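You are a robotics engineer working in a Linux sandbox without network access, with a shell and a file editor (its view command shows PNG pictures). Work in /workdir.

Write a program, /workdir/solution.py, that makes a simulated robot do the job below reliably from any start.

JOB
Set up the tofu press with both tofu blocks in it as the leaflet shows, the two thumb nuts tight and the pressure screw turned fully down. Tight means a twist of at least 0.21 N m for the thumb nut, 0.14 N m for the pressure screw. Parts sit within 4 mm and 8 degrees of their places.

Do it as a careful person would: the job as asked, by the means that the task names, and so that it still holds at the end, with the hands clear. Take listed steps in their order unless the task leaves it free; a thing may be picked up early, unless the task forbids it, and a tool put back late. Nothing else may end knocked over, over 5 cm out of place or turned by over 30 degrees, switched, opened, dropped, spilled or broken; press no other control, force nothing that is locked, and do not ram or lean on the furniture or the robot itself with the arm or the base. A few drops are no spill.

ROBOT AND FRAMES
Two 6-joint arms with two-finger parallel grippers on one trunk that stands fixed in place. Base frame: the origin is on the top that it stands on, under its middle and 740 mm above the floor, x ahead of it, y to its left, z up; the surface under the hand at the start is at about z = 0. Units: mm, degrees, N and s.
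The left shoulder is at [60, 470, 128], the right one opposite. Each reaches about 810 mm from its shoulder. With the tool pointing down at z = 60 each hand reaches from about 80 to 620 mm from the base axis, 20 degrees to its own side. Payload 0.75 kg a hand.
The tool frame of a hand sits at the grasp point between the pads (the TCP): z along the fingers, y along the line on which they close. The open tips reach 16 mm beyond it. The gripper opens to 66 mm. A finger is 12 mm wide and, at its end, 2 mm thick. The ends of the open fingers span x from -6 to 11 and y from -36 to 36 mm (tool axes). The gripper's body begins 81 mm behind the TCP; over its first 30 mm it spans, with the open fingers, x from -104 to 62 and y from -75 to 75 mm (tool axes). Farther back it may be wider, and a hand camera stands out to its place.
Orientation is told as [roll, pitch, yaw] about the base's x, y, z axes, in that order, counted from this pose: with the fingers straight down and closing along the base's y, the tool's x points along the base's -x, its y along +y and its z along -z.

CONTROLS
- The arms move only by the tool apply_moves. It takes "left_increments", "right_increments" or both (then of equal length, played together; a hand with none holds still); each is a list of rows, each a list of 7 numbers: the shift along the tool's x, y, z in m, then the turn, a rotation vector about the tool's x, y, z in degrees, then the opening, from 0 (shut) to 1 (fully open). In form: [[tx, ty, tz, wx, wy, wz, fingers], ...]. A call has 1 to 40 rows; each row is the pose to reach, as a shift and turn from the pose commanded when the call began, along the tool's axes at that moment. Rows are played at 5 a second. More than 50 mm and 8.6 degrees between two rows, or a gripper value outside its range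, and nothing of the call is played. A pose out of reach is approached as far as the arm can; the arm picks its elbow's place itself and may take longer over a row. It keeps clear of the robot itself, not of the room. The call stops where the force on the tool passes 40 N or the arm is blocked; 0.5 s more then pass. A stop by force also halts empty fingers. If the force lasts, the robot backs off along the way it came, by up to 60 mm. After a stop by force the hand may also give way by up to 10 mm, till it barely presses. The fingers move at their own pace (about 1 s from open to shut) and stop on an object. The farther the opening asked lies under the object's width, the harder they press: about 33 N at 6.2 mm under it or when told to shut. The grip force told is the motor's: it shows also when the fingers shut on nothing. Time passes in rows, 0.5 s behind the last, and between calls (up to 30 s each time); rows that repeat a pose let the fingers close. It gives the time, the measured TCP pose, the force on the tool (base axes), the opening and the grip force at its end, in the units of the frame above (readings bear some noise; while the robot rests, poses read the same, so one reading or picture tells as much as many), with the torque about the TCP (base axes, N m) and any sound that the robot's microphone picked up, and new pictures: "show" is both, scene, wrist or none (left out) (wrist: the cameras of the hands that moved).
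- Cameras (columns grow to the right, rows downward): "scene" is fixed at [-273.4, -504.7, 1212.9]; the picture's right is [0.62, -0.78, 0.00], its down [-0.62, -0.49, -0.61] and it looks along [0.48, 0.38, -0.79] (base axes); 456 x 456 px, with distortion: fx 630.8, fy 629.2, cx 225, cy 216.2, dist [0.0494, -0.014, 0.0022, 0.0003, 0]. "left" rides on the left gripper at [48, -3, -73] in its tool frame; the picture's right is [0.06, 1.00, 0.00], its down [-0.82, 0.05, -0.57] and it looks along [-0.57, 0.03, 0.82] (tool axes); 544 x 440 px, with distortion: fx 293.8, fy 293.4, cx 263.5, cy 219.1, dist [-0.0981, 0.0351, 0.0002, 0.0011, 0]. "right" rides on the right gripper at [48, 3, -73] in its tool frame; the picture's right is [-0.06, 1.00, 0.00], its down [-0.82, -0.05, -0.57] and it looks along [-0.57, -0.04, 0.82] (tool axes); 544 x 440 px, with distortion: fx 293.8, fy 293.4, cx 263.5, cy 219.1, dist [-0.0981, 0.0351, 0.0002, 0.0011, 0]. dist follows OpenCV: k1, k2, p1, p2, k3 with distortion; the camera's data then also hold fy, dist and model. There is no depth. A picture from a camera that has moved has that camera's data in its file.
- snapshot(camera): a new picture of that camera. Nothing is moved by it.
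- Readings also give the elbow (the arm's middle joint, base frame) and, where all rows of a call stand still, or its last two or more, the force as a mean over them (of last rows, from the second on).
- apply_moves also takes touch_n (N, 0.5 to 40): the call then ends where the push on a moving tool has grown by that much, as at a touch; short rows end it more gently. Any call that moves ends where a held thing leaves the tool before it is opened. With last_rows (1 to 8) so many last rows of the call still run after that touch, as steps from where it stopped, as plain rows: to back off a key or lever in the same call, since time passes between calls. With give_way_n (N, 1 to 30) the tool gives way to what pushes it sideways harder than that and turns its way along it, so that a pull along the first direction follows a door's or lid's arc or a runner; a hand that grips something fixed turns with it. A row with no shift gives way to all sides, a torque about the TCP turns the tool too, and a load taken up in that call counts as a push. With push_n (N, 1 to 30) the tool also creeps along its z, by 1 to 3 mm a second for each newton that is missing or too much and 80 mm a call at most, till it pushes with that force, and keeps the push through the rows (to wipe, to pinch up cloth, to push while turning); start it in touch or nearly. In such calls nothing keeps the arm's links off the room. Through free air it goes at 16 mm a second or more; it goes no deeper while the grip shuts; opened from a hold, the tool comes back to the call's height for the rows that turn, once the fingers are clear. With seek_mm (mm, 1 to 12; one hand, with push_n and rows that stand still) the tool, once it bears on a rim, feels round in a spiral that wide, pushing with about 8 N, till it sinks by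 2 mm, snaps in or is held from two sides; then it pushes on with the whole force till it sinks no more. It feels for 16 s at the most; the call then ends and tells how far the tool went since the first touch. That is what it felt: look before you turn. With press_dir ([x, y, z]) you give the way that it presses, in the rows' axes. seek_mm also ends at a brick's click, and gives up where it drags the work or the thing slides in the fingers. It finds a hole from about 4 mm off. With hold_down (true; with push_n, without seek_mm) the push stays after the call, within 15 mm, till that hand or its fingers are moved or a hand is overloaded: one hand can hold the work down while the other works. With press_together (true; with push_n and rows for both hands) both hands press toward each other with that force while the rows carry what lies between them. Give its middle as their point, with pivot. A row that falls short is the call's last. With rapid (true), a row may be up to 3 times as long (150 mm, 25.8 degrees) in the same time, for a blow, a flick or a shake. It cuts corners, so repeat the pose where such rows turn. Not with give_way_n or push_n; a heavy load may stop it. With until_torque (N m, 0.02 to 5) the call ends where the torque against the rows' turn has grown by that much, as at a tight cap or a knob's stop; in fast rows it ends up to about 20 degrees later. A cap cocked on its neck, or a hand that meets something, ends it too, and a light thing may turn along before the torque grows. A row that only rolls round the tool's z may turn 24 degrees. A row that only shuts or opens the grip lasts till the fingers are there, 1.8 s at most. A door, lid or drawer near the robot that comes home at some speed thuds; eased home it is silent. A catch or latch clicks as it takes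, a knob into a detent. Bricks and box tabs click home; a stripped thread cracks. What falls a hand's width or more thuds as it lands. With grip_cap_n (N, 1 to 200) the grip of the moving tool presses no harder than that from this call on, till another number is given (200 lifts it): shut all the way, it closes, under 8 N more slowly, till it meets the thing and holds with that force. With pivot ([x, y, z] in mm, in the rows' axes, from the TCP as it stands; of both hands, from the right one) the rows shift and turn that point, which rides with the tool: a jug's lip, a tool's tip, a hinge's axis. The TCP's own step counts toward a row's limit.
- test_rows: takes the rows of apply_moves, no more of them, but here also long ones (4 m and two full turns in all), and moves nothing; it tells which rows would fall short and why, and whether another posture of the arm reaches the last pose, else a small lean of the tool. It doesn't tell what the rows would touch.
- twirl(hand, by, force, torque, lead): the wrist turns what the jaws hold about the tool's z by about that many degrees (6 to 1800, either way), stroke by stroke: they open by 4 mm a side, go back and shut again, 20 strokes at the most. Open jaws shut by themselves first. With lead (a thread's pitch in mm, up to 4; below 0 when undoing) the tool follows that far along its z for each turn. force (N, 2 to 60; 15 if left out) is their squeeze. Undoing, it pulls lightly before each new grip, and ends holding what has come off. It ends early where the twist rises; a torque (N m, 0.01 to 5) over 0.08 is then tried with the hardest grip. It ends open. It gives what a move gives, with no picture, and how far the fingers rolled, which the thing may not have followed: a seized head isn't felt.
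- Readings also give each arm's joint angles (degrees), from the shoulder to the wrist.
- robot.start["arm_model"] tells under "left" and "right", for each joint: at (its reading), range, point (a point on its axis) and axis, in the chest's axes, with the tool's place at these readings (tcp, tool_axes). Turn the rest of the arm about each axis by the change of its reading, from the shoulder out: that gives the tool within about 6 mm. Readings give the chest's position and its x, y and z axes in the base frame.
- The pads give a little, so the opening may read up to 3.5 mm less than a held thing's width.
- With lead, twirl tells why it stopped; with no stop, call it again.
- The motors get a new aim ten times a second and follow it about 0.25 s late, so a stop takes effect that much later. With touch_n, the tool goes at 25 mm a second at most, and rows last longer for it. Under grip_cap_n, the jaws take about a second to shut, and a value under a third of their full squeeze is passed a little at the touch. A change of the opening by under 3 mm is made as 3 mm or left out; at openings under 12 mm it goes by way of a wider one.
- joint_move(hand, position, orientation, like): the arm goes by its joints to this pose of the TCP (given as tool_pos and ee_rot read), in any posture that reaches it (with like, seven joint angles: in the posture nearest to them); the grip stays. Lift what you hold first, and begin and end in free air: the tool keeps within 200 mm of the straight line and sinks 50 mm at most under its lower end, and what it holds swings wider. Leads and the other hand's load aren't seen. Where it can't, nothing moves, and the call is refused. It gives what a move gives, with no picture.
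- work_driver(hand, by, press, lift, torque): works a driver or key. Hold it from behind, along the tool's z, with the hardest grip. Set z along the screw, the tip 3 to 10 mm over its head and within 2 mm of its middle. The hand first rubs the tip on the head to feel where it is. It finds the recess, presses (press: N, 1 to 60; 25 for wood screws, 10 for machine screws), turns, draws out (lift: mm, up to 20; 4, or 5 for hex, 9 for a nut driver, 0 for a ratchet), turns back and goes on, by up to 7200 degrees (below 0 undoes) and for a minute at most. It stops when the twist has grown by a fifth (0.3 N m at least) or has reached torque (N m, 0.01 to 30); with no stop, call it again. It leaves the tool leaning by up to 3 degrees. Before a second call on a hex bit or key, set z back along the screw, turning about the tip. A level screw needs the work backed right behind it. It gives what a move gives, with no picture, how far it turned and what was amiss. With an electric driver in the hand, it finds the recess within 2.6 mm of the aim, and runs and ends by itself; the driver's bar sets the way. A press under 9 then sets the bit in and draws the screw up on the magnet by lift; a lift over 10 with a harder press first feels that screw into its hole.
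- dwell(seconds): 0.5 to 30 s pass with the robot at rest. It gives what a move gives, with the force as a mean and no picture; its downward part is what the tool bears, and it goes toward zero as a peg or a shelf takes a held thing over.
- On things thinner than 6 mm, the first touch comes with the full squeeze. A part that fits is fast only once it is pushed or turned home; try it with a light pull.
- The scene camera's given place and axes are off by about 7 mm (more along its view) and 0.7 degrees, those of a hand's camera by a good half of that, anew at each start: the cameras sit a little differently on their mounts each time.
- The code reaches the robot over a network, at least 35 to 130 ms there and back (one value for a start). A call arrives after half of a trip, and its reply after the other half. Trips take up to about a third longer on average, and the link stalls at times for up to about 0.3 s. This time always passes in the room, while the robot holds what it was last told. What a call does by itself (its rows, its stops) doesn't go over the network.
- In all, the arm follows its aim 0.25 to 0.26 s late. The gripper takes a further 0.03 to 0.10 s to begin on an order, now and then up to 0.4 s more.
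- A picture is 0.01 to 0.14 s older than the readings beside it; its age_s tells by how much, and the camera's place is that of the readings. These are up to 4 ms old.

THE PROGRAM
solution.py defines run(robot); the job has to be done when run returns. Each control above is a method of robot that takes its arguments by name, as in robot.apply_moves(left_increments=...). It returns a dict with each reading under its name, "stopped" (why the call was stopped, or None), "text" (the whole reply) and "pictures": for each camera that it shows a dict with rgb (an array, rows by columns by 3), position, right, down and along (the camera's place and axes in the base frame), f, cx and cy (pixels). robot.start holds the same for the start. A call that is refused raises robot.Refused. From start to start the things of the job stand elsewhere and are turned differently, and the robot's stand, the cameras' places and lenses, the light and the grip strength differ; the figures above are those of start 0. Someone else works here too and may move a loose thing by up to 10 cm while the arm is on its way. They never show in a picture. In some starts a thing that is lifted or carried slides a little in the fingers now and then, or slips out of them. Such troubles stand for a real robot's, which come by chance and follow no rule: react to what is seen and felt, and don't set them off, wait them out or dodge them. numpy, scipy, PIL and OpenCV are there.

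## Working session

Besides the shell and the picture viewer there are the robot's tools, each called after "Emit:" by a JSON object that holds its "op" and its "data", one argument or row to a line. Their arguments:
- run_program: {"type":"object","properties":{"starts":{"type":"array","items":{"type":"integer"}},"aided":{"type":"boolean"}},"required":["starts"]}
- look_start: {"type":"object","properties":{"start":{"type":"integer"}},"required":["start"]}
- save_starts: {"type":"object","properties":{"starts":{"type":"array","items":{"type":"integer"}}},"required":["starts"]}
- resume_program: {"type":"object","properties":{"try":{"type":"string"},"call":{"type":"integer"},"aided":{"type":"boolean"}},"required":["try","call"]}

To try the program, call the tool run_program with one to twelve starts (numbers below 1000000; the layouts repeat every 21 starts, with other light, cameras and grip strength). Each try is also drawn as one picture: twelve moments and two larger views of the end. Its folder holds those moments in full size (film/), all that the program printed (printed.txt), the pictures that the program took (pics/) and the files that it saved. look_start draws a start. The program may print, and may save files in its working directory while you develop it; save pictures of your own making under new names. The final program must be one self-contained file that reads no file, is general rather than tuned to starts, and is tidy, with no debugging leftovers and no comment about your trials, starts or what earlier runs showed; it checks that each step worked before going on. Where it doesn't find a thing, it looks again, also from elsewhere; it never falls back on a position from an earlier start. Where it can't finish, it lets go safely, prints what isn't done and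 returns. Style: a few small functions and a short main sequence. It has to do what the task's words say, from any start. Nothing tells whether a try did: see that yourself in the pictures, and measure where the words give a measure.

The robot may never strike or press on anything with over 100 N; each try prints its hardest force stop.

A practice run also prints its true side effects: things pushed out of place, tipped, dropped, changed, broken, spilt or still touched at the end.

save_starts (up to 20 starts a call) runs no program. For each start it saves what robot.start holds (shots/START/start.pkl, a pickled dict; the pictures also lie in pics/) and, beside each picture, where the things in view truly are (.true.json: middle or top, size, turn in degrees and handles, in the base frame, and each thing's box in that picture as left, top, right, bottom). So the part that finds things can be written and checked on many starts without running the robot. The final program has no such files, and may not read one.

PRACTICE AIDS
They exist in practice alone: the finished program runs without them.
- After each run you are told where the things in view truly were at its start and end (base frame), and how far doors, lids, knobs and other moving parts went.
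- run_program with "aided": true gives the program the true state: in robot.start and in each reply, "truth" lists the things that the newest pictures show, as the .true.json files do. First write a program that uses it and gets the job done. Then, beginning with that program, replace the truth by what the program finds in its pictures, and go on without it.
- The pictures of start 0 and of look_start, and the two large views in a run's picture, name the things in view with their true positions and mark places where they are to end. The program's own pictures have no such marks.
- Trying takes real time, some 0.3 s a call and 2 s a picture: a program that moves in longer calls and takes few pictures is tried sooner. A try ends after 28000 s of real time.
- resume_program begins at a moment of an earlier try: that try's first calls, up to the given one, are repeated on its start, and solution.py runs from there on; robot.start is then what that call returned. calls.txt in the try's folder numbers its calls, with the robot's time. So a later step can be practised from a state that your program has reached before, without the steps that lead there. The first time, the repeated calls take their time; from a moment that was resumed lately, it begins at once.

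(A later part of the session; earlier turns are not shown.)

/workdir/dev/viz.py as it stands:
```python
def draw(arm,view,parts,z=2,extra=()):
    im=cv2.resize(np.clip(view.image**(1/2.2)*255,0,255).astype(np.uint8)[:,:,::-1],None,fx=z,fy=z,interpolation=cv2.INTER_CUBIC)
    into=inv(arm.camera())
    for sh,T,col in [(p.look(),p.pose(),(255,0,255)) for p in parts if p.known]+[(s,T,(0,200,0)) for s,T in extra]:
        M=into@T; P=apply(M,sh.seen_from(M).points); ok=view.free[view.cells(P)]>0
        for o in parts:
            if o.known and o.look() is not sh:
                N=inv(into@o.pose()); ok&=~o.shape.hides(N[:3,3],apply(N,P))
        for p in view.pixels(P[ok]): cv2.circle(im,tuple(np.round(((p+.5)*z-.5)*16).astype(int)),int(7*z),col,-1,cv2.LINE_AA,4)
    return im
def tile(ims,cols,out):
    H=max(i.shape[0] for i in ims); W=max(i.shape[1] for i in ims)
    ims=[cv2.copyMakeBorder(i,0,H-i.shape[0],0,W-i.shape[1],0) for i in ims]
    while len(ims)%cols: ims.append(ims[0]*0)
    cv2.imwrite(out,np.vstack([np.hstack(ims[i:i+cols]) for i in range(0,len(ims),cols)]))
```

```bash
cd /workdir; cat src/d_skills.py
```

```text
# ---------------------------------------------------------------- getting about and looking

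def finger_points(opening):
    sections = np.array([[-2.4, 7.4, 2.5, TIP], [-14, 14, 16, -15], [-22, 18, 28, -50]])
    cuts = np.concatenate([np.linspace(a, b, 7) for a, b in zip(sections, sections[1:])])
    return np.array([[x, side * (opening / 2 + y), z] for *xs, thick, z in cuts
                     for x in np.linspace(*xs, 4) for y in (0, thick) for side in (1, -1)])


def clearance(arm, tool, opening, skip=()):
    """Room between the hand at this pose, with what it holds, and all that is known."""
    fingers, body = apply(tool, finger_points(opening)), apply(tool, HAND.points[::8])
    room = [norm(np.r_[fingers, body][:, :2], axis=1).min() - 20, body[:, 2].min() - 15, fingers[:, 2].min() - 4]
    if arm.held:
        fingers = np.r_[fingers, apply(tool @ arm.held.local(), arm.held.shape.points)]
    for part in arm.belief.parts:
        if part.known and part is not arm.held and part not in skip:
            into = inv(part.pose()) @ tool
            room += [part.shape.distance(apply(inv(part.pose()), fingers)).min(),
                     HAND.distance(apply(inv(into), part.shape.points)).min()]
    return min(room)


def overreach(tool):
    """How far the hand gets into the back of the bench, where the leaflet leans."""
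    x, y, z = apply(tool, np.r_[finger_points(FULL), HAND.points]).T
    return max(np.minimum(x - z / 2 - 490, y + 250).max(), 0)


def raised(pose, height):
    return twist(z=max(height - pose[2, 3], 0)) @ pose


def travel(arm, goal, lowest=110.):
    """Goes to goal, passing over whatever stands in between."""
    start, step = arm.pose(), 25. if arm.held else 45.
    if norm((goal - start)[:2, 3]) < 30 and norm(between(start, goal)[3:]) < 20:
        return arm.move(goal, step=step)
    for height in np.arange(lowest, 280, 20):
        up, over = raised(start, height), raised(goal, height)
        path = arm.line(arm.aim(up), arm.aim(over), 45)
        if all(clearance(arm, arm.chain(joints)[-1], arm.opening) > 16 for joints in path[1:-1]):
            break
    arm.move(up, over, goal, step=step)


def viewpoint(arm, spot, height, roll=0.):
    """A pose from which the camera sees the spot, leaning no more than the reach demands."""
    way = heading(np.subtract(spot, arm.shoulder[:2]))
    for lean in range(0, 61, 6):
        pose = (twist(*spot, rz=way) @ twist(ry=-lean) @ twist(z=height, rz=roll)
                @ DOWN @ twist(x=.17 * height))
        if arm.reaches(pose, 560):
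            break
    return pose


def see(arm, *parts):
    """Takes a picture; tells for each part if it is about where it was thought to be."""
    view = arm.look()
    return [part.known and observe(arm, view, part) for part in parts]


# Nothing else looks like the base, while many a dark patch looks like the screw.
BENEFIT = {BASE: .14, SCREW: -.04}


def best_find(finds):
    return max(finds, key=lambda find: find.rating + find.rest.credit)


def believe(arm, view, part, find, least):
    """Takes a find for the part if it is rated well enough and its edges fit."""
    if find.rating + BENEFIT.get(part.shape, 0) > least:
        part.put(find.pose, slack=find.rest.slack)
        if not observe(arm, view, part):
            part.anchor = None
    return part.known


def spot(arm, view, part, middle, least, close=False):
    """Searches a picture for a part; gives a place that is worth a closer look if it can't be sure."""
    def allowed(grid):
        trunk, shoulder, aside = (norm(grid - at, axis=1) for at in (0, arm.shoulder[:2], middle))
        free = (trunk > 70) & (shoulder > 115) & (shoulder < 720) & (aside < (70 if close else 330))
        for other in arm.belief.parts:
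            if other.known and other is not arm.held and {part.shape, other.shape} != {SCREW, HOLDER}:
                level = np.full(len(grid), apply(other.pose(), other.shape.spots)[:, 2].mean())
                free &= (other.shape.distance(apply(inv(other.pose()), np.c_[grid, level])) > 7) | (part.shape is BASE)
        return free

    rests = RESTS.get(part.shape, [Rest(twist(z=4))])
    find = best_find(search(arm, view, part.shape, rest, middle, allowed) for rest in rests)
    if part.shape is BASE and part.lost_at is not None and (inv(part.lost_at) @ find.pose)[0, 0] < 0:
        find = find._replace(pose=find.pose @ twist(rz=180))
    whole = view.free[view.cells(apply(inv(arm.camera()) @ find.pose, part.shape.points))].mean() > .8
    if (whole or close) and believe(arm, view, part, find, least):
        return None
    return find.pose[:2, 3] if find.rating + BENEFIT.get(part.shape, 0) > .6 else None


def look_closely(arm, part, hint, roll, least):
    poses = [viewpoint(arm, hint, height, roll) for height in (260, 230, 190, 150, 120)]
    safe = [pose for pose in poses if arm.reaches(pose) and not overreach(pose)]
    roomy = [pose for pose in safe if clearance(arm, pose, FULL) > 25 and part.shape is not BASE]
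    if safe:
        travel(arm, (safe[:2] + roomy)[-1], 200)
        spot(arm, arm.look(), part, hint, least, close=True)


def locate(arm, wanted, places, others=()):
    """Looks from one place after another till the wanted part is found, noting others on the way."""
    places = places if wanted.lost_at is None else [wanted.lost_at[:2, 3], *places]
    arm.grip = FULL
    for least, roll, height in ((.72, 0, 260), (.69, 60, 200), (.66, -60, 230)):
        for middle in places:
            travel(arm, viewpoint(arm, middle, height, roll), 200)
            view, hints = arm.look(), {}
            for part in sorted(dict.fromkeys([wanted, *others]), key=lambda part: not part.known):
                if part.anchor is None:
                    hints[part] = spot(arm, view, part, middle, 1 if part is wanted and part.shape is SCREW else .73)
                elif not part.carrier:
                    observe(arm, view, part)
            if hints.get(wanted) is not None:
                look_closely(arm, wanted, hints[wanted], roll, least)
            if wanted.known:
                return
    raise Failed(f'the {wanted.name} is nowhere to be seen')


def park(arm):
    travel(arm, twist(260, .9 * arm.shoulder[1], 260) @ DOWN, 200)


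# ---------------------------------------------------------------- taking and placing

def from_above(depth, x=0., sides=(0,), turns=(0, 180)):
    """Grasps with the fingertips at this height of the part."""
    return [twist(rz=turn) @ twist(x, side, depth + TIP) @ DOWN for turn in turns for side in sides]


def by_head(slants):
    """Grasps of the screw's head from behind, the camera on the side of the shaft."""
    return Grip([twist(rz=turn) @ twist(ry=-slant) @ DOWN @ twist(-2, 0, 7.5 - TIP)
                 for slant in slants for turn in range(0, 360, 9)], 38, 52, room=3)


def by_shaft(pose):
    """Grasps of a lying screw's shaft that go so deep that it may be level or lean on its tip."""
    tips = twist(*apply(pose, -33 * UP)[:2], pose[2, 3] - 16, rz=heading(pose[:, 2]))
    return Grip([inv(pose) @ tips @ twist(ry=lean) @ DOWN @ twist(z=-TIP, rz=roll)
                 for lean in (-16, -8, 0, 8) for roll in (0, 180)], 9.5, 24, short=11)


ROUND = range(0, 360, 15)
# Wobble is how far a part may turn as the fingers shut; slack, how it may slide in them later;
# room, the least that the hand needs around it; short, how far from the grasp it may be held up.
Grip = namedtuple('Grip', 'grasps width opening play force wobble slack room short',
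                  defaults=[3, 200, .6, (2.5, .5, 2.5, 2, 4, 2), -25, 5])
GRIPS = {
    PAN: Grip(from_above(10.5, -25, (40.5, -40.5)), 2, 18, 1.2, wobble=.9, slack=(2.5, .3, 2.5, .5, 1, .5)),
    MOLD: Grip(from_above(48, 0, (32.75, -32.75)), 4.5, 20, wobble=1.8),
    TOFU: Grip(from_above(29, 1), 49, 66, 5, 3.3, wobble=1.8),
    PLATE: Grip(from_above(16, 2, turns=(90, 270)), 25.5, 40),
    BAR: Grip(from_above(8.5), 32, 45),
    WASHER: Grip(from_above(-1.5, 2, turns=(-12, 0, 12, 168, 180, 192)), 24, 36),
    NUT: Grip(from_above(8.7, 2, turns=range(15, 360, 30)), 28, 44),
    SCREW: by_head((35, 55))}
STEEPLY = by_head((35, 55, 65, 75))
UPENDED = Grip([twist(z=-36, rz=turn) @ twist(ry=-slant) @ twist(z=-9) for slant in (45, 55) for turn in ROUND],
               9.5, 24, room=3)


class Cramped(Failed):
    """There is no room for the hand."""


def ease(arm, tool, opening, skip=(), least=-25):
    """Rates a pose of the tool by the room around it and by how little the wrist has to roll."""
    if not arm.reaches(tool, 603):
        return -np.inf
    room = min(8, *(clearance(arm, tool @ twist(z=-back), opening, skip) for back in (0, 50)))
    room -= overreach(tool) / 5
    *_, forearm, bend, wrist = arm.aim(tool)
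    return room - (abs(forearm) + abs(wrist)) / 90 - max(35 - bend, 0) / 8 if room > least else -np.inf


def best_of(arm, choices):
    """Among choices of a rating, a pose of the tool and an option, the best option that the robot allows."""
    for rating, tool, option in sorted(choices, key=lambda choice: -choice[0]):
        if np.isfinite(rating) and arm.allows(tool @ twist(z=4)):
            return option
    raise Cramped(f'the {arm.side} arm has no way to reach there')


def grips(arm):
    return abs(arm.opening - arm.hold.width + .5) < arm.hold.play


def pinch(arm, part, hold):
    arm.hold = hold
    arm.fingers(0, grip_cap_n=hold.force)
    arm.fingers(0)
    if not grips(arm):
        raise Failed(f'the fingers shut to {arm.opening:.0f} mm on the {part.name}')


def reach_for(arm, part, grasp, hold):
    """Comes up to the part, looking twice on the way, and shuts the fingers on it."""
    others = [other for other in arm.belief.parts if other is not part and other.known
              and norm((other.pose() - part.pose())[:2, 3]) < 110]
    for back, arm.grip in ((62, FULL), (26, hold.opening + 6)):
        expected = part.pose()
        travel(arm, expected @ grasp @ twist(z=-back))
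        shown = see(arm, part, *others)[0]
        shift, turn = np.split(between(expected, part.pose()), 2)
        if not shown or norm(shift) > 12 or norm(turn) > 20:
            part.lose()
            raise Failed(f'the {part.name} is no longer there')
    goal, arm.grip = part.pose() @ grasp, hold.opening
    part.missed_with.append(goal[:3, 1])
    if not arm.glide(goal, way=goal[:3, 2]) and norm(between(arm.pose(), goal)[:3]) > hold.short:
        raise Failed(f'the fingers could not get round the {part.name}')
    pinch(arm, part, hold)
    part.missed_with.pop()


def take(arm, part, *holds):
    def choice(hold, grasp):
        tool = part.pose() @ grasp
        upright = 8 * grasp[2, 2] ** 2 - 8 * abs(tool[2, 1])
        missed = sum(4 * (tool[:3, 1] @ way) ** 4 for way in part.missed_with)
        return ease(arm, tool, hold.opening, [part], hold.room) + upright - missed, tool, (hold, grasp)

    hold, grasp = best_of(arm, [choice(hold, grasp) for hold in holds for grasp in hold.grasps])
    try:
        reach_for(arm, part, grasp, hold)
    except Failed:
        if part.known and not part.carrier:
            part.lose()
        raise
    x, _, z, _, pitch, _ = between(arm.pose(), part.pose() @ grasp)
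    part.put(twist(x, 0, z, ry=pitch) @ inv(grasp), (.4, .2, .3, *[hold.wobble] * 3), arm, hold.slack)
    arm.held, part.taken_with = part, arm.pose()
    arm.move(twist(z=40) @ arm.pose(), step=15)
    check_held(arm)


def check_held(arm, *marks):
    """Looks at the held part; tells if any of these other parts is seen too."""
    *shown, held = see(arm, *marks, arm.held)
    if not (held and grips(arm)):
        raise Failed(f'the {arm.held.name} is not seen in the fingers')
    return any(shown)


def release(arm):
    part, arm.held = arm.held, None
    part.put(part.pose())
    arm.fingers(max(arm.hold.width + 10, 16))
    arm.fingers(arm.grip)


def put_back(arm):
    """Sets a held part down where it was taken, to be looked for anew."""
    part = arm.held
    if part is None:
        return
    if grips(arm) or arm.opening > arm.hold.width:
        travel(arm, twist(z=30) @ part.taken_with)
        arm.glide(part.taken_with)
    release(arm)
    part.lose()
    arm.move(twist(z=50) @ arm.pose(), step=15, free=False)


def lay_handily(arm, screw, spots):
    """Lays an awkward or upended screw on one of these free spots, turned so that its head is easy to take."""
    def choice(tool):
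        head = tool @ screw.local()
        taking = twist(*head[:3, 3], rz=heading(head[:, 2])) @ twist(ry=35) @ DOWN @ twist(z=-9)
        return ease(arm, tool, arm.hold.opening) + max(ease(arm, taking, STEEPLY.opening), -20), tool, tool

    if screw.pose()[2, 2] < -.9:
        take(arm, screw, UPENDED)
        grasp = inv(screw.local())
        lying = twist(ry=102) @ twist(rz=-heading(grasp[:, 2])) @ grasp
    else:
        take(arm, screw, STEEPLY, by_shaft(screw.pose()))
        lying = twist(*-screw.pose()[:3, 3]) @ arm.pose()
    screw.taken_with = best_of(arm, [choice(twist(*spot, 25, rz=turn) @ lying) for spot in spots for turn in ROUND])
    put_back(arm)


# Marks are the parts to steer by, the base first. The seat is a pose on the carrier;
# entry is the height over it at which the rim is met.
Place = namedtuple('Place', 'marks carrier seat entry')


def seated(place):
    return place.carrier.pose() @ place.seat


def seek_on_press(arm, part, place):
    """Looks for a lost part on the press itself: on its seat, on the rim over that, or on the bed's edge."""
    def allowed(nearest, grid):
        twins = [other.pose()[:2, 3] for other in arm.belief.parts if other.known and other.shape is part.shape]
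        aside = norm(grid - middle, axis=1)
        return np.all([aside >= nearest, aside < 120] + [norm(grid - at, axis=1) > 15 for at in twins], 0)

    middle, seat = place.marks[0].pose()[:2, 3], seated(place)[2, 3]
    rests = [(Rest(twist(z=z), slack=(4, 4, 3, 3, 3, 5)), partial(allowed, nearest))
             for z, nearest in ((seat, 0), (seat + place.entry, 0), (BED, 55))]
    for roll in (0, 80, -60):
        travel(arm, viewpoint(arm, middle, 230, roll), 200)
        view = arm.look()
        find = best_find(search(arm, view, part.shape, rest, middle, where) for rest, where in rests)
        if believe(arm, view, part, find, .66):
            return
    raise Failed(f'the {part.name} is nowhere to be seen')


def height_of(part, place):
    return (part.pose() - seated(place))[2, 3]


def over(arm, place, height):
    """The tool pose that holds the part at this height over its seat."""
    return twist(z=height) @ seated(place) @ inv(arm.held.local())


def best_way_round(arm, place):
    """Turns the seat so that the hand has room and its camera faces the marks."""
    def choice(turned):
        tool = over(arm, turned, place.entry + 10)
        blind = max(apply(inv(tool), place.marks[0].pose()[:3, 3])[0], 0) / 15
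        wound = max(arm.aim(tool)[5] + 20, 0) / 10 * (arm.held.shape in TURNING)
        return ease(arm, tool, arm.opening) - (blind + wound) * (tool[2, 2] < -.9), tool, turned

    turns = ROUND if arm.held.shape in (WASHER, NUT, SCREW) else (0, 180)
    return best_of(arm, [choice(place._replace(seat=place.seat @ twist(rz=turn))) for turn in turns])


def lower(arm, place, height, trims=0):
    """Lowers the held part toward this height over its seat and tells how high it then is."""
    goal, foot = over(arm, place, height), apply(arm.held.local(), UP * arm.held.shape.points[:, 2].min())
    arm.glide(goal, foot)
    for _ in range(trims):
        if norm(arm.miss(goal, foot)[:2]) > .8:
            arm.steer(goal, foot, -UP, 0)
    return height_of(arm.held, place)


def line_up(arm, place):
    """Brings the held part just over the rim, looking twice on the way."""
    place.marks[0].loosen(.2)
    aslant = over(arm, place, 0)[2, 2] > -.9
    travel(arm, over(arm, place, place.entry + 38) @ twist(z=-15 * aslant, ry=28 * aslant))
    if not check_held(arm, *place.marks):
        arm.move(twist(z=70) @ arm.pose())
        arm.move(arm.pose() @ twist(y=np.copysign(60, arm.held.local()[1, 3])))
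        if not check_held(arm, *place.marks):
            place.marks[0].lose()
            raise Failed(f'the {place.carrier.name} is not where it was')
        travel(arm, over(arm, place, place.entry + 38))
    arm.move(over(arm, place, place.entry + 22))
    lower(arm, place, place.entry + 6)
    check_held(arm, *place.marks)


def attempts(arm, place):
    """Lines the held part up again and again, feeling around its place after the first tries."""
    place = best_way_round(arm, place)
    for aside in (0, 0, 1.5, 1.5):
        aimed = place._replace(seat=place.seat @ twist(*aside * unit(RANDOM.normal(size=2))))
        line_up(arm, aimed)
        yield place, aimed
        arm.held.loosen(1)
        arm.move(twist(z=20) @ arm.pose(), free=False)
    name = arm.held.name
    put_back(arm)
    raise Failed(f'the {name} does not go in')


def centre_mold(arm, place):
    """Shifts the mold back to the middle of the base by the plate that is held inside it."""
    (base, mold), aim = place.marks, over(arm, place, 4)
    for _ in range(6):
        off = (mold.pose() - base.pose())[:2, 3]
        if norm(off) < 1.6:
            return
        aim = twist(*-unit(off) * min(norm(off), 3)) @ aim
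        arm.move(aim, free=False)
        mold.loosen(1)
        check_held(arm, base, mold)


def insert(arm, place, drop=0.):
    """Lowers the held part past the rim and lets it go at this height over its seat."""
    for place, aimed in attempts(arm, place):
        if lower(arm, aimed, place.entry - 6) > place.entry - 2.5:
            continue
        if arm.held.shape is PLATE:
            centre_mold(arm, place)
        lower(arm, place, drop, 2)
        see(arm, arm.held)
        if height_of(arm.held, place) < (place.entry + drop) / 2:
            release(arm)
            arm.move(arm.pose() @ twist(z=-45), step=20, free=False)
            return place


def offset(arm, part, place, least):
    """Looks how far the part is off its seat."""
    place.marks[0].loosen(.2)
    free = np.array([.3, .3, 1, .3, .3, 1]) if part.shape in TURNING else np.ones(6)
    part.put(place.seat, free * (1.5, 1.5, .7, .3, .3, 1.5), place.carrier, 3 * free)
    arm.fingers(FULL)
    for back in (0, 50):
        if back:
            arm.move(arm.pose() @ twist(z=-back))
        if see(arm, *place.marks, part)[-1] > least:
            return between(seated(place), part.pose())
    part.lose()
    raise Failed(f'the {part.name} is not in its place')


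TOLERANCES = {TOFU: (9, 12, 20), MOLD: (2.2, 3.5, 3), NUT: (3, 1.5, 3), SCREW: (3, 1.5, 3)}


def confirm(arm, part, place, least=0.):
    """Makes sure that the part sits right; least is how plainly it has to show."""
    aside, above, askew = TOLERANCES.get(part.shape, (3, 3.5, 3))
    off = offset(arm, part, place, least)
    if norm(off[:2]) > aside or off[2] > above or norm(off[3:5]) > askew:
        raise Failed(f'the {part.name} does not sit right')
    if part.shape is TOFU:
        part.put(place.seat, np.ones(6), place.carrier)
    part.slack = np.array([1, 1, .1, .1, .1, 1]) * (1.5 if part.shape in (MOLD, TOFU, PLATE) else .3)


def fell_home(arm, part, place):
    """Tells if a part that was lost over its seat has dropped into it."""
    if part.known or part.lost_at is None or norm((part.lost_at - seated(place))[:2, 3]) > 40:
        return False
    travel(arm, viewpoint(arm, seated(place)[:2, 3], 230), 200)
    try:
        confirm(arm, part, place, .72)
    except Failed:
        return False
    return True


# ---------------------------------------------------------------- threads

STROKE, RUBBING = 160, .09
FIRM = {NUT: .33, SCREW: .46}
TURNING = {NUT: Grip(from_above(2.5, turns=ROUND), 28, 48, force=16),
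           SCREW: Grip(from_above(-6, turns=ROUND), 38, 58, force=16)}


def start_nut(arm, place):
    """Sets the held nut on its stud, turns it, and lets go once it withstands a light pull."""
    for place, aimed in attempts(arm, place):
        lower(arm, aimed, place.entry - 7)
        arm.roll(STROKE, until_torque=.15)
        before = arm.pose()
        arm.move(twist(z=7) @ before, free=False)
        if (arm.pose() - before)[2, 3] < 3:
            arm.move(before, free=False)
            release(arm)
            arm.move(twist(z=25) @ arm.pose(), free=False)
            return


def regrip(arm, part, place, hard):
    """Takes the nut or screw anew with the wrist wound back: lightly on the wrist's axis, or hard with mid pad."""
    hold, height = TURNING[part.shape], height_of(part, place)
    arm.grip, grasp = hold.opening, hold.grasps[0]
    upright = seated(place) @ twist(z=height + 22) @ grasp
    arm.move(upright @ twist(rz=heading((inv(upright) @ arm.pose())[:, 0])), free=False)
    arm.roll(-STROKE / 2 if hard else -STROKE)
    place.marks[0].loosen(.3)
    part.put(twist(z=height) @ place.seat, (.4, .4, 2, .3, .3, 15), place.carrier, (1, 1, 4, 1, 1, 1))
    if not see(arm, *place.marks, part)[-1]:
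        raise Failed(f'the {part.name} is not seen on its thread')
    axis = twist(*part.pose()[:3, 3] + UP * grasp[2, 3]) @ DOWN
    goal = axis @ twist(rz=heading((inv(axis) @ arm.pose())[:, 0])) @ twist(x=-1.7 * hard)
    if not arm.glide(goal) and arm.miss(goal, ORIGIN)[2] < -5:
        raise Failed(f'the fingers could not get round the {part.name}')
    pinch(arm, part, hold._replace(force=200) if hard else hold)


def strain(arm, firm):
    """Turns on in small steps till the twist is firm or the pads slide off; gives the most that was borne."""
    most = 0.
    for _ in range(32):
        most = max(most, arm.roll(arm.command[5] + 1.5)[arm.side + '_moment'][2] - RUBBING)
        if most > firm or arm.opening < arm.hold.width - 2.5:
            break
    return most


def tighten(arm, part, place, torque):
    """Turns a nut or screw down, stroke by stroke, until it is on its seat and has borne this torque."""
    hold, firm, snug, borne = TURNING[part.shape], FIRM[part.shape], False, [0]
    tools = seated(place) @ twist(z=height_of(part, place) + 22) @ hold.grasps
    travel(arm, best_of(arm, [(ease(arm, tool, hold.opening, [part]), tool, tool) for tool in tools]))
    for _ in range(20):
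        regrip(arm, part, place, snug)
        if snug:
            borne.append(strain(arm, firm))
            snug = borne[-1] > .12
        else:
            snug = bool(arm.roll(STROKE - 10, 24 if height_of(part, place) > 2.5 else 10, until_torque=.12)['stopped'])
        arm.fingers(hold.opening)
        if borne[-1] > firm or min(borne[-3:]) > torque + .04:
            arm.move(twist(z=40) @ arm.pose(), step=20, free=False)
            confirm(arm, part, place)
            print(f'The {part.name} is down and has borne {borne[-1]:.2f} N m.')
            return
    raise Failed(f'the {part.name} does not get tight')
```

```bash
cd /workdir; cat src/e_job.py
```

```text
# ---------------------------------------------------------------- the job

MIDDLE = ((300, 30), (230, -20), (380, 60))
TRAYS = {'left': ((350, 320), (430, 300), (260, 320), (350, 200), (350, 430)),
         'right': ((350, -270), (450, -250), (230, -230), (400, -370), (420, -140), (150, -200))}
POST_GOALS = np.array([[147., -10], [330.7, -20]])


class Bench:
    def __init__(self, robot):
        belief = Belief()
        self.left, self.right = Arm(robot, 'left', belief), Arm(robot, 'right', belief)
        self.base, self.pan, self.mold, self.plate, self.bar, self.screw, self.holder = (
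            Part(belief, *kind) for kind in (
                ('base', BASE), ('drip pan', PAN), ('mold', MOLD), ('pressing plate', PLATE),
                ('cross bar', BAR), ('pressure screw', SCREW), ('screw holder', HOLDER)))
        self.tofus, self.washers, self.nuts = (
            [Part(belief, *kind), Part(belief, *kind)] for kind in (
                ('tofu block', TOFU), ('washer', WASHER), ('thumb nut', NUT)))
        self.working = None
        self.stock = {self.left: [self.pan, self.mold, *self.tofus],
                      self.right: [self.plate, self.bar, *self.washers, *self.nuts, self.screw, self.holder]}


def study_base(arm, base, rolls):
    """Looks at the base from several sides, which also teaches the arm's errors."""
    locate(arm, base, MIDDLE)
    for roll in rolls:
        travel(arm, viewpoint(arm, base.pose()[:2, 3], 215, roll), 200)
        check_base(arm, base)


def check_base(arm, base):
    if not see(arm, base)[0]:
        base.lose()
        raise Failed('the base is not where it was')


def posts_of(base):
    posts = apply(base.pose(), np.array([[-POST, 0, 0], [POST, 0, 0]]))[:, :2]
    return min(posts, posts[::-1], key=lambda pair: norm(pair - POST_GOALS, axis=1).sum())


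def drag_post(arm, base, which):
    post = posts_of(base)[which]
    way = heading((post + POST_GOALS[which]) / 2 - arm.shoulder[:2])
    lean = twist(z=84, rz=way) @ twist(ry=-22) @ DOWN @ twist(-2, 0, -8)
    travel(arm, twist(*post, 95) @ lean, 200)
    check_base(arm, base)
    post = posts_of(base)[which]
    arm.grip = 40
    arm.move(twist(*post, 75) @ lean)
    arm.move(twist(*post, 14) @ lean, step=20)
    arm.glide(twist(*post) @ lean)
    arm.fingers(0, grip_cap_n=200)
    arm.fingers(0)
    if arm.opening > 9:
        goal, extra = twist(*POST_GOALS[which]) @ lean, np.zeros(6)
        for _ in range(6):
            arm.move(goal, step=12, free=False, extra=extra)
            if norm((arm.pose() - goal)[:2, 3]) < 3:
                break
            extra += .75 * (arm.aim(goal) - arm.joints)
        arm.move(arm.pose(), free=False)
    arm.fingers(40)
    arm.fingers(FULL)
    base.put(twist(*((arm.pose() @ inv(lean))[:2, 3] - post) / 2) @ base.pose())
    base.lose()
    arm.move(twist(z=100) @ arm.pose())
    locate(arm, base, MIDDLE)


def draw_base_near(arm, base, tolerance):
    """Drags the base by its posts to where both arms reach it from above."""
    which = 0
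    for _ in range(10):
        misses = norm(posts_of(base) - POST_GOALS, axis=1)
        if misses.max() < tolerance:
            return
        which = which if misses[which] > 6 else 1 - which
        drag_post(arm, base, which)
        which = 1 - which
    raise Failed('the base could not be drawn within reach')


def turn_to(bench, arm):
    """Makes this arm the one that works at the base, with the other one out of its way."""
    if not (bench.base.known and bench.working):
        bench.working = None
        for one in (bench.right, bench.left):
            put_back(one)
        park(bench.right)
        study_base(bench.left, bench.base, (70, -50))
        if bench.bar.carrier is not bench.base:
            draw_base_near(bench.left, bench.base, 35 if bench.pan.carrier is bench.base else 9)
        bench.working = bench.left
    if bench.working is not arm:
        park(bench.working)
        study_base(arm, bench.base, (0, 80, -60))
        bench.working = arm


def fetch(bench, arm, part, place, hold=None):
    if not part.known:
        try:
            locate(arm, part, TRAYS[arm.side] + MIDDLE, bench.stock[arm])
        except Failed:
            seek_on_press(arm, part, place)
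    if arm.held is not part:
        take(arm, part, hold or GRIPS[part.shape])


def fetch_screw(bench, arm, place):
    """Takes the screw by its head, laying it somewhere else first if the hand has no room for that."""
    put_back(arm)
    if bench.screw.known:
        bench.screw.lose()
    try:
        fetch(bench, arm, bench.screw, place)
    except Cramped:
        lay_handily(arm, bench.screw, [part.taken_with[:2, 3] for part in (bench.plate, bench.bar)])
        fetch(bench, arm, bench.screw, place, STEEPLY)


def stack(bench, arm, part, place, drop=0.):
    turn_to(bench, arm)
    if not fell_home(arm, part, place):
        fetch(bench, arm, part, place)
        confirm(arm, part, insert(arm, place, drop))


def fasten(bench, part, place, torque):
    arm = bench.right
    turn_to(bench, arm)
    if not part.known or part is arm.held or norm((part.pose() - seated(place))[:2, 3]) > 5:
        if part.shape is NUT:
            fetch(bench, arm, part, place)
            start_nut(arm, place)
        else:
            fetch_screw(bench, arm, place)
            insert(arm, place, 7)
    tighten(arm, part, place, torque)


def steps(b):
    """The steps of the leaflet, each with its name."""
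    on_base, in_mold = partial(Place, [b.base], b.base), partial(Place, [b.base, b.mold], b.mold)
    on_stud, on_bar = (partial(Place, [b.base, b.bar], carrier) for carrier in (b.base, b.bar))
    left, right = partial(stack, b, b.left), partial(stack, b, b.right)
    return [
        ('base', lambda: turn_to(b, b.left)),
        ('drip pan', lambda: left(b.pan, on_base(twist(z=BED), 9))),
        ('mold', lambda: left(b.mold, on_base(twist(z=BED + PAN_FLOOR), 15))),
        ('first tofu block', lambda: left(b.tofus[0], in_mold(twist(26, 0, MOLD_FLOOR), 54), 10)),
        ('second tofu block', lambda: left(b.tofus[1], in_mold(twist(-26, 0, MOLD_FLOOR), 54), 10)),
        ('pressing plate', lambda: right(b.plate, in_mold(twist(z=MOLD_FLOOR + 40), 14))),
        ('cross bar', lambda: right(b.bar, on_base(twist(z=SHOULDER), 28.5))),
        ('first washer', lambda: right(b.washers[0], on_stud(twist(POST, 0, SHOULDER + 16.6), 12.5), 4)),
        ('second washer', lambda: right(b.washers[1], on_stud(twist(-POST, 0, SHOULDER + 16.6), 12.5), 4)),
        ('first nut', lambda: fasten(b, b.nuts[0], on_bar(twist(POST, 0, 20), 8.5), .21)),
        ('second nut', lambda: fasten(b, b.nuts[1], on_bar(twist(-POST, 0, 20), 8.5), .21)),
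        ('pressure screw', lambda: fasten(b, b.screw, on_bar(twist(z=42.5), 23), .14)),
    ]


def recover(arm):
    """Gets the hand clear, keeping a part only if it is still seen in the fingers."""
    if arm.held is None:
        arm.fingers(arm.opening + 12)
    if arm.pose()[2, 3] < 220:
        arm.move(twist(z=50) @ arm.pose(), step=15)
    if arm.held and not (grips(arm) and see(arm, arm.held)[0]):
        put_back(arm)


def review(bench):
    """Takes a fresh look at the press as far as it stands."""
    arm, base = bench.working, bench.base
    if arm and arm.held is None and base.known:
        arm.grip = FULL
        travel(arm, viewpoint(arm, base.pose()[:2, 3], 230), 200)
        base.loosen(1)
        check_base(arm, base)
        see(arm, bench.mold, bench.bar)


def succeeds(name, action, *arguments):
    try:
        action(*arguments)
    except Failed as why:
        print(f'{name}: {why}')
        return False
    return True


def manage(bench, name, step):
    for _ in range(7):
        if succeeds(name, step):
            return True
        for arm in (bench.left, bench.right):
            succeeds(name, recover, arm)
        succeeds(name, review, bench)
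    return False


def withdraw(arm):
    put_back(arm)
    arm.fingers(FULL)
    park(arm)


def run(robot):
    bench = Bench(robot)
    to_do = steps(bench)
    while to_do and manage(bench, *to_do[0]):
        del to_do[0]
    for arm in (bench.left, bench.right):
        succeeds('withdrawing', withdraw, arm)
    print('Not done: ' + ', '.join(name for name, _ in to_do) if to_do else 'The tofu press is set up.')
```

```bash
cd /workdir; ls runs/062_start233 | head -30; ls runs/062_start233 | wc -l; cat runs/062_start233/printed.txt | head -80; cat dev/t.sh; cat dev/hooks.py
```

```text
calls.txt
ck0.pkl
ck1.pkl
ck2.pkl
ck3.pkl
ck4.pkl
ck5.pkl
ck99.pkl
film
film.png
l0003.pkl
l0005.pkl
l0007.pkl
l0009.pkl
l0026.pkl
l0028.pkl
l0048.pkl
l0050.pkl
l0052.pkl
l0055.pkl
l0057.pkl
l0067.pkl
l0070.pkl
l0076.pkl
l0082.pkl
l0087.pkl
l0090.pkl
l0092.pkl
l0102.pkl
l0105.pkl
256
last step 5 pressing plate calls 581
#!/bin/bash
# t.sh run from to [width]
awk -v a=$2 -v b=$3 '$1>=a && $1<=b' /workdir/runs/$1/trace.txt | grep -v bias | cut -c1-${4:-150}

# ================= development hooks
import pickle, traceback, time, os
np.set_printoptions(precision=1,suppress=True,linewidth=200)
exec(open('/workdir/dev/viz.py').read())
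class Proxy:
    def __init__(s,r): s.r=r; s.n=0; s.start=r.start; s.Refused=r.Refused; s.truth=[]; s.out=open('trace.txt','w')
    def __getattr__(s,k):
        f=getattr(s.r,k)
        def g(**kw):
            s.n+=1; rep=f(**kw); s.truth=rep.get('truth') or s.truth
            if k=='snapshot': s.pic=rep['pictures'][kw['camera']]
            elif k=='test_rows': T('test',rep['text'][:400])
            else:
                h=kw.get('hand') or ('left' if 'left_increments' in kw else 'right')
                extra=[l for l in rep['text'].split('\n') if not l.startswith(('t:','stops so','left_','right_','chest','left joints','right joints'))]
                T(k[:5],h[0],np.array(rep[h+'_tool_pos']),'F',np.array(rep[h+'_ft_force']),'M',rep[h+'_moment'][2],'op',rep[h+'_opening'],rep[h+'_grasp_force'],{a:b for a,b in kw.items() if 'incr' not in a and a!='hand'} or '',*extra)
            return rep
        return g
PX=None
def T(*a): _print(PX.n,*a,file=PX.out,flush=True)
_print=print
def print(*a):
    T('>>',*a)
    if LOUD: _print(PX.n,*a)
Q=[]
_polish=View.polish; _fit=View.fit
def polish(*a): r=_polish(*a); Q.append('r%.2f'%r[0]); return r
def fit(*a): r=_fit(*a); Q.append('s%.2f/%d'%(r[3],len(a[1][0]))); return r
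View.polish=polish; View.fit=fit
_observe=observe
def observe(arm,view,part):
    Q.clear(); b4=part.local(); ok=_observe(arm,view,part)
    if ok or Q!=['r0.18']*2: T('   obs',part.name,ok,*Q,'shift',between(b4,part.local()),'at',part.pose()[:3,3])
    return ok
_lower=lower
def lower(arm,place,h,*a):
    r=_lower(arm,place,h,*a); T('>> lowered',arm.held.name,h,(arm.held.pose()-seated(place))[:3,3],between(arm.held.pose(),seated(place))[3:]); return r
_offset=offset
def offset(arm,part,place,*a):
    r=_offset(arm,part,place,*a); T('>> off',part.name,r); return r
_regrip=regrip
_strain=strain
def strain(arm,f): r=_strain(arm,f); T('>> strain',round(r,2)); return r
def regrip(arm,part,place,*a):
    r=_regrip(arm,part,place,*a); T('>> regrip',(part.pose()-seated(place))[:3,3]); return r
_posts=posts_of
def posts_of(b): r=_posts(b); T('   posts',r.ravel()); return r
_glide=Arm.glide
def glide(s,goal,point=ORIGIN,way=-UP):
    r=_glide(s,goal,point,way); T('   glide',r,apply(goal,point)-apply(s.pose(),point),between(s.pose(),goal)[3:]); return r
Arm.glide=glide
_search=search
def search(arm,view,shape,*a):
    r=_search(arm,view,shape,*a); T('   search',[k for k,v in globals().items() if v is shape][0],round(r[0],2),r[1][:3,3]); return r
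_look=Arm.look; LAST=[]
def flush():
    while LAST:
        arm,view,n,pic,truth=LAST.pop(); pickle.dump(dict(n=n,pic=pic,truth=truth,side=arm.side,cam=arm.camera(),tcp=arm.pose(),mount=arm.mount,opening=arm.opening,parts=[(p.name,p.pose(),isinstance(p.carrier,Arm)) for p in arm.belief.parts if p.known]),open('l%04d.pkl'%n,'wb')); cv2.imwrite('v%04d.jpg'%n,draw(arm,view,arm.belief.parts,1.5),[1,85])
def look(s):
    flush(); v=_look(s); T('   bias',s.belief.mean[s.bias],s.belief.mean[s.sag][3:5]); LAST.append((s,v,PX.n,PX.pic,PX.truth)); return v
Arm.look=look
_play=Arm.play
def play(s,*a,**k): flush(); return _play(s,*a,**k)
Arm.play=play
NAMES='BASE PAN MOLD TOFU PLATE BAR WASHER NUT SCREW HOLDER'.split()
def save(b,k):
    st={'n':PX.n,'k':k,'working':b.working and b.working.side,'mean':b.left.belief.mean,'spread':b.left.belief.spread,
        'arms':[{a:v for a,v in vars(x).items() if a not in('robot','belief','held','hold')} for x in(b.left,b.right)],
        'parts':[{a:((getattr(v,'side',None) or b.left.belief.parts.index(v)+1) if a=='carrier' and v else v) for a,v in vars(p).items() if a not in('belief','shape')} for p in b.left.belief.parts]}
    try: pickle.dump(st,open('ck%d.pkl'%k,'wb'))
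    except Exception as e: _print('ck',e)
def load(path):
    st=pickle.load(open(path,'rb')); PX.start=pickle.load(open('/workdir/shots/0/start.pkl','rb')); b=Bench(PX); B=b.left.belief
    B.mean,B.spread=st['mean'],st['spread']
    if 'sag' not in st['arms'][0]:
        for d,x in zip(st['arms'],(b.left,b.right)): d['sag']=B.add([.01,.01,.01,1,1,.01]); d['index']=np.r_[d['index'],d['sag']]; d['load']=x.torques(d['joints'])
    for x,d in zip((b.left,b.right),st['arms']): vars(x).update(d)
    for p,d in zip(B.parts,st['parts']):
        vars(p).update(d)
        if isinstance(p.carrier,str): p.carrier=getattr(b,p.carrier); p.carrier.held=p
        elif p.carrier: p.carrier=B.parts[p.carrier-1]
    b.working=st.get('working') and getattr(b,st['working'])
    PX.n=st['n']; return b,st['k']
def run(robot):
    global PX; PX=Proxy(robot); T0=time.time()
    import cProfile; PROF=cProfile.Profile(time.process_time) if os.path.exists('/workdir/dev/PROF') else None
    if PROF: PROF.enable()
    b,k0=load(RESUME) if RESUME else (Bench(PX),0)
    try:
        for k,(name,step) in list(enumerate(steps(b)))[k0:STOP]:
            save(b,k); print('== step',k,name)
            if not manage(b,name,step): break
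        save(b,STOP); print('== end')
        if 'after' in globals(): after(b)
        elif STOP==99:
            for arm in (b.left,b.right): succeeds('withdrawing',withdraw,arm)
    except Exception: _print(PX.n,traceback.format_exc()[-700:])
    flush(); T('   cpu',time.process_time(),'wall',time.time()-T0); _print('last step',k,name,'calls',PX.n)
    if PROF: PROF.disable(); PROF.dump_stats('prof.out')
```

```bash
cd /workdir; grep -n ">>" runs/062_start233/trace.txt | cut -c1-170 | head -70
```

```text
1:0 >> == step 0 base
69:48 >> == step 1 drip pan
113:75 >> lowered drip pan 15 [-0.   0.4 14.9] [ 0.1 -0.  -0. ]
121:79 >> lowered drip pan 3 [-0.2  0.2  3. ] [-0.2 -0.1 -0.1]
125:81 >> lowered drip pan 0.0 [ 0.2 -0.6  0.7] [-0.5 -0.3 -0. ]
135:87 >> off drip pan [ 0.2  0.4  0.9 -0.   0.2  0.1]
136:87 >> == step 2 mold
170:111 >> lowered mold 21 [ 0.1  0.8 19.4] [ 0.5 -0.2 -0. ]
178:115 >> lowered mold 9 [-0.9  0.7  5.9] [ 0.4 -0.1  0. ]
185:120 >> lowered mold 0.0 [-0.5  0.6  1.4] [-0.2 -0.2 -0.2]
195:126 >> off mold [ 0.9 -1.7  0.5  0.1  0.1  0.1]
196:126 >> == step 3 first tofu block
228:149 >> lowered tofu block 60 [ 0.2 -0.1 60.7] [-0.4  0.4 -0. ]
238:154 >> lowered tofu block 48 [-0.1 -0.2 48.7] [-0.4  0.2  0. ]
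248:162 >> lowered tofu block 10 [ 0.3 -0.1  9.6] [-0.1  0.4  0.1]
259:168 >> off tofu block [ 0.2  0.4 -0.1 -0.   0.  -0.1]
260:168 >> == step 4 second tofu block
291:190 >> lowered tofu block 60 [-0.2  0.2 57.5] [-0.  -0.7  0.2]
300:194 >> lowered tofu block 48 [-0.8 -0.2 48.4] [ 0.1 -0.8  0.1]
314:206 >> lowered tofu block 10 [ 0.3 -1.5  8.6] [ 0.5 -0.3 -0. ]
331:217 >> lowered tofu block 60 [-0.2  0.2 56.8] [ 0.4 -0.5 -0.1]
340:221 >> lowered tofu block 48 [ 0.6  0.2 43.6] [ 0.1 -0.3  0.1]
348:227 >> lowered tofu block 10 [-0.1 -0.5 25.8] [ 0.1 -0.7 -0.2]
359:233 >> off tofu block [-2.3 -2.3  1.   0.1 -0.   0.2]
360:233 >> == step 5 pressing plate
430:268 >> lowered pressing plate 20 [ 0.4  0.1 21.1] [-0.2 -0.   0. ]
440:273 >> lowered pressing plate 8 [0.7 0.3 8.2] [ 0.1 -0.2  0. ]
477:290 >> lowered pressing plate 0.0 [0.2 0.  0.7] [0.5 0.4 0.1]
488:296 >> off pressing plate [ 1.   1.7 10.   0.4  6.3  0.4]
489:296 >> pressing plate: the pressing plate does not sit right
540:325 >> lowered pressing plate 20 [ 0.7 -0.2 20.4] [ 0.1  0.  -0.1]
549:329 >> lowered pressing plate 8 [0.5 0.3 8.4] [ 0.4 -0.1 -0. ]
576:342 >> lowered pressing plate 0.0 [-0.6  1.   0.2] [-0.  -1.5 -0.2]
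587:348 >> off pressing plate [-0.2  0.   8.  -0.6  8.6  0.3]
588:348 >> pressing plate: the pressing plate does not sit right
640:378 >> lowered pressing plate 20 [ 0.1 -0.9 17.4] [-0.1 -0.1  0.3]
650:383 >> lowered pressing plate 8 [0.2 0.9 7.7] [ 0.1 -0.1  0.3]
654:385 >> lowered pressing plate 0.0 [ 0.3 -0.   0.5] [ 0.1 -0.3 -0. ]
665:391 >> off pressing plate [-0.4  0.7  8.2 -0.6  8.9 -0.1]
666:391 >> pressing plate: the pressing plate does not sit right
718:421 >> lowered pressing plate 20 [ 0.2  0.5 19.8] [-0.   0.3 -0. ]
728:426 >> lowered pressing plate 8 [0.1 0.8 6.3] [ 0.1  0.2 -0. ]
732:428 >> lowered pressing plate 0.0 [-0.   0.3  1.1] [ 0.2  0.2 -0. ]
743:434 >> off pressing plate [-0.6  0.8  8.2 -0.7  8.9  0. ]
744:434 >> pressing plate: the pressing plate does not sit right
795:463 >> lowered pressing plate 20 [-0.2  0.9 19.5] [ 0.4 -0.1  0.1]
805:468 >> lowered pressing plate 8 [0.3 0.1 4.5] [ 0.2 -0.2 -0.2]
826:478 >> lowered pressing plate 0.0 [0.2 0.8 0.7] [ 0.  -0.2  0.1]
837:484 >> off pressing plate [-0.1  0.3  8.1 -0.8  8.6  0.4]
838:484 >> pressing plate: the pressing plate does not sit right
889:513 >> lowered pressing plate 20 [ 0.4  0.9 19.6] [ 0.2 -0.2  0.1]
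898:517 >> lowered pressing plate 8 [0.1 0.2 7.7] [ 0.2 -0.1  0.1]
905:522 >> lowered pressing plate 0.0 [0.5 0.6 1. ] [ 0.5 -0.3  0.1]
916:528 >> off pressing plate [-0.6  0.3  8.3 -0.5  8.9  0.1]
917:528 >> pressing plate: the pressing plate does not sit right
969:558 >> lowered pressing plate 20 [ 0.3  0.3 19. ] [ 0.3  0.  -0. ]
978:562 >> lowered pressing plate 8 [0.8 0.6 8.9] [ 0.4 -0.2  0. ]
983:565 >> lowered pressing plate 0.0 [0.4 0.4 0.6] [ 0.6 -0.1  0.1]
994:571 >> off pressing plate [-0.4  1.1  8.  -0.4  8.9  0.1]
995:571 >> pressing plate: the pressing plate does not sit right
1005:577 >> == end
```

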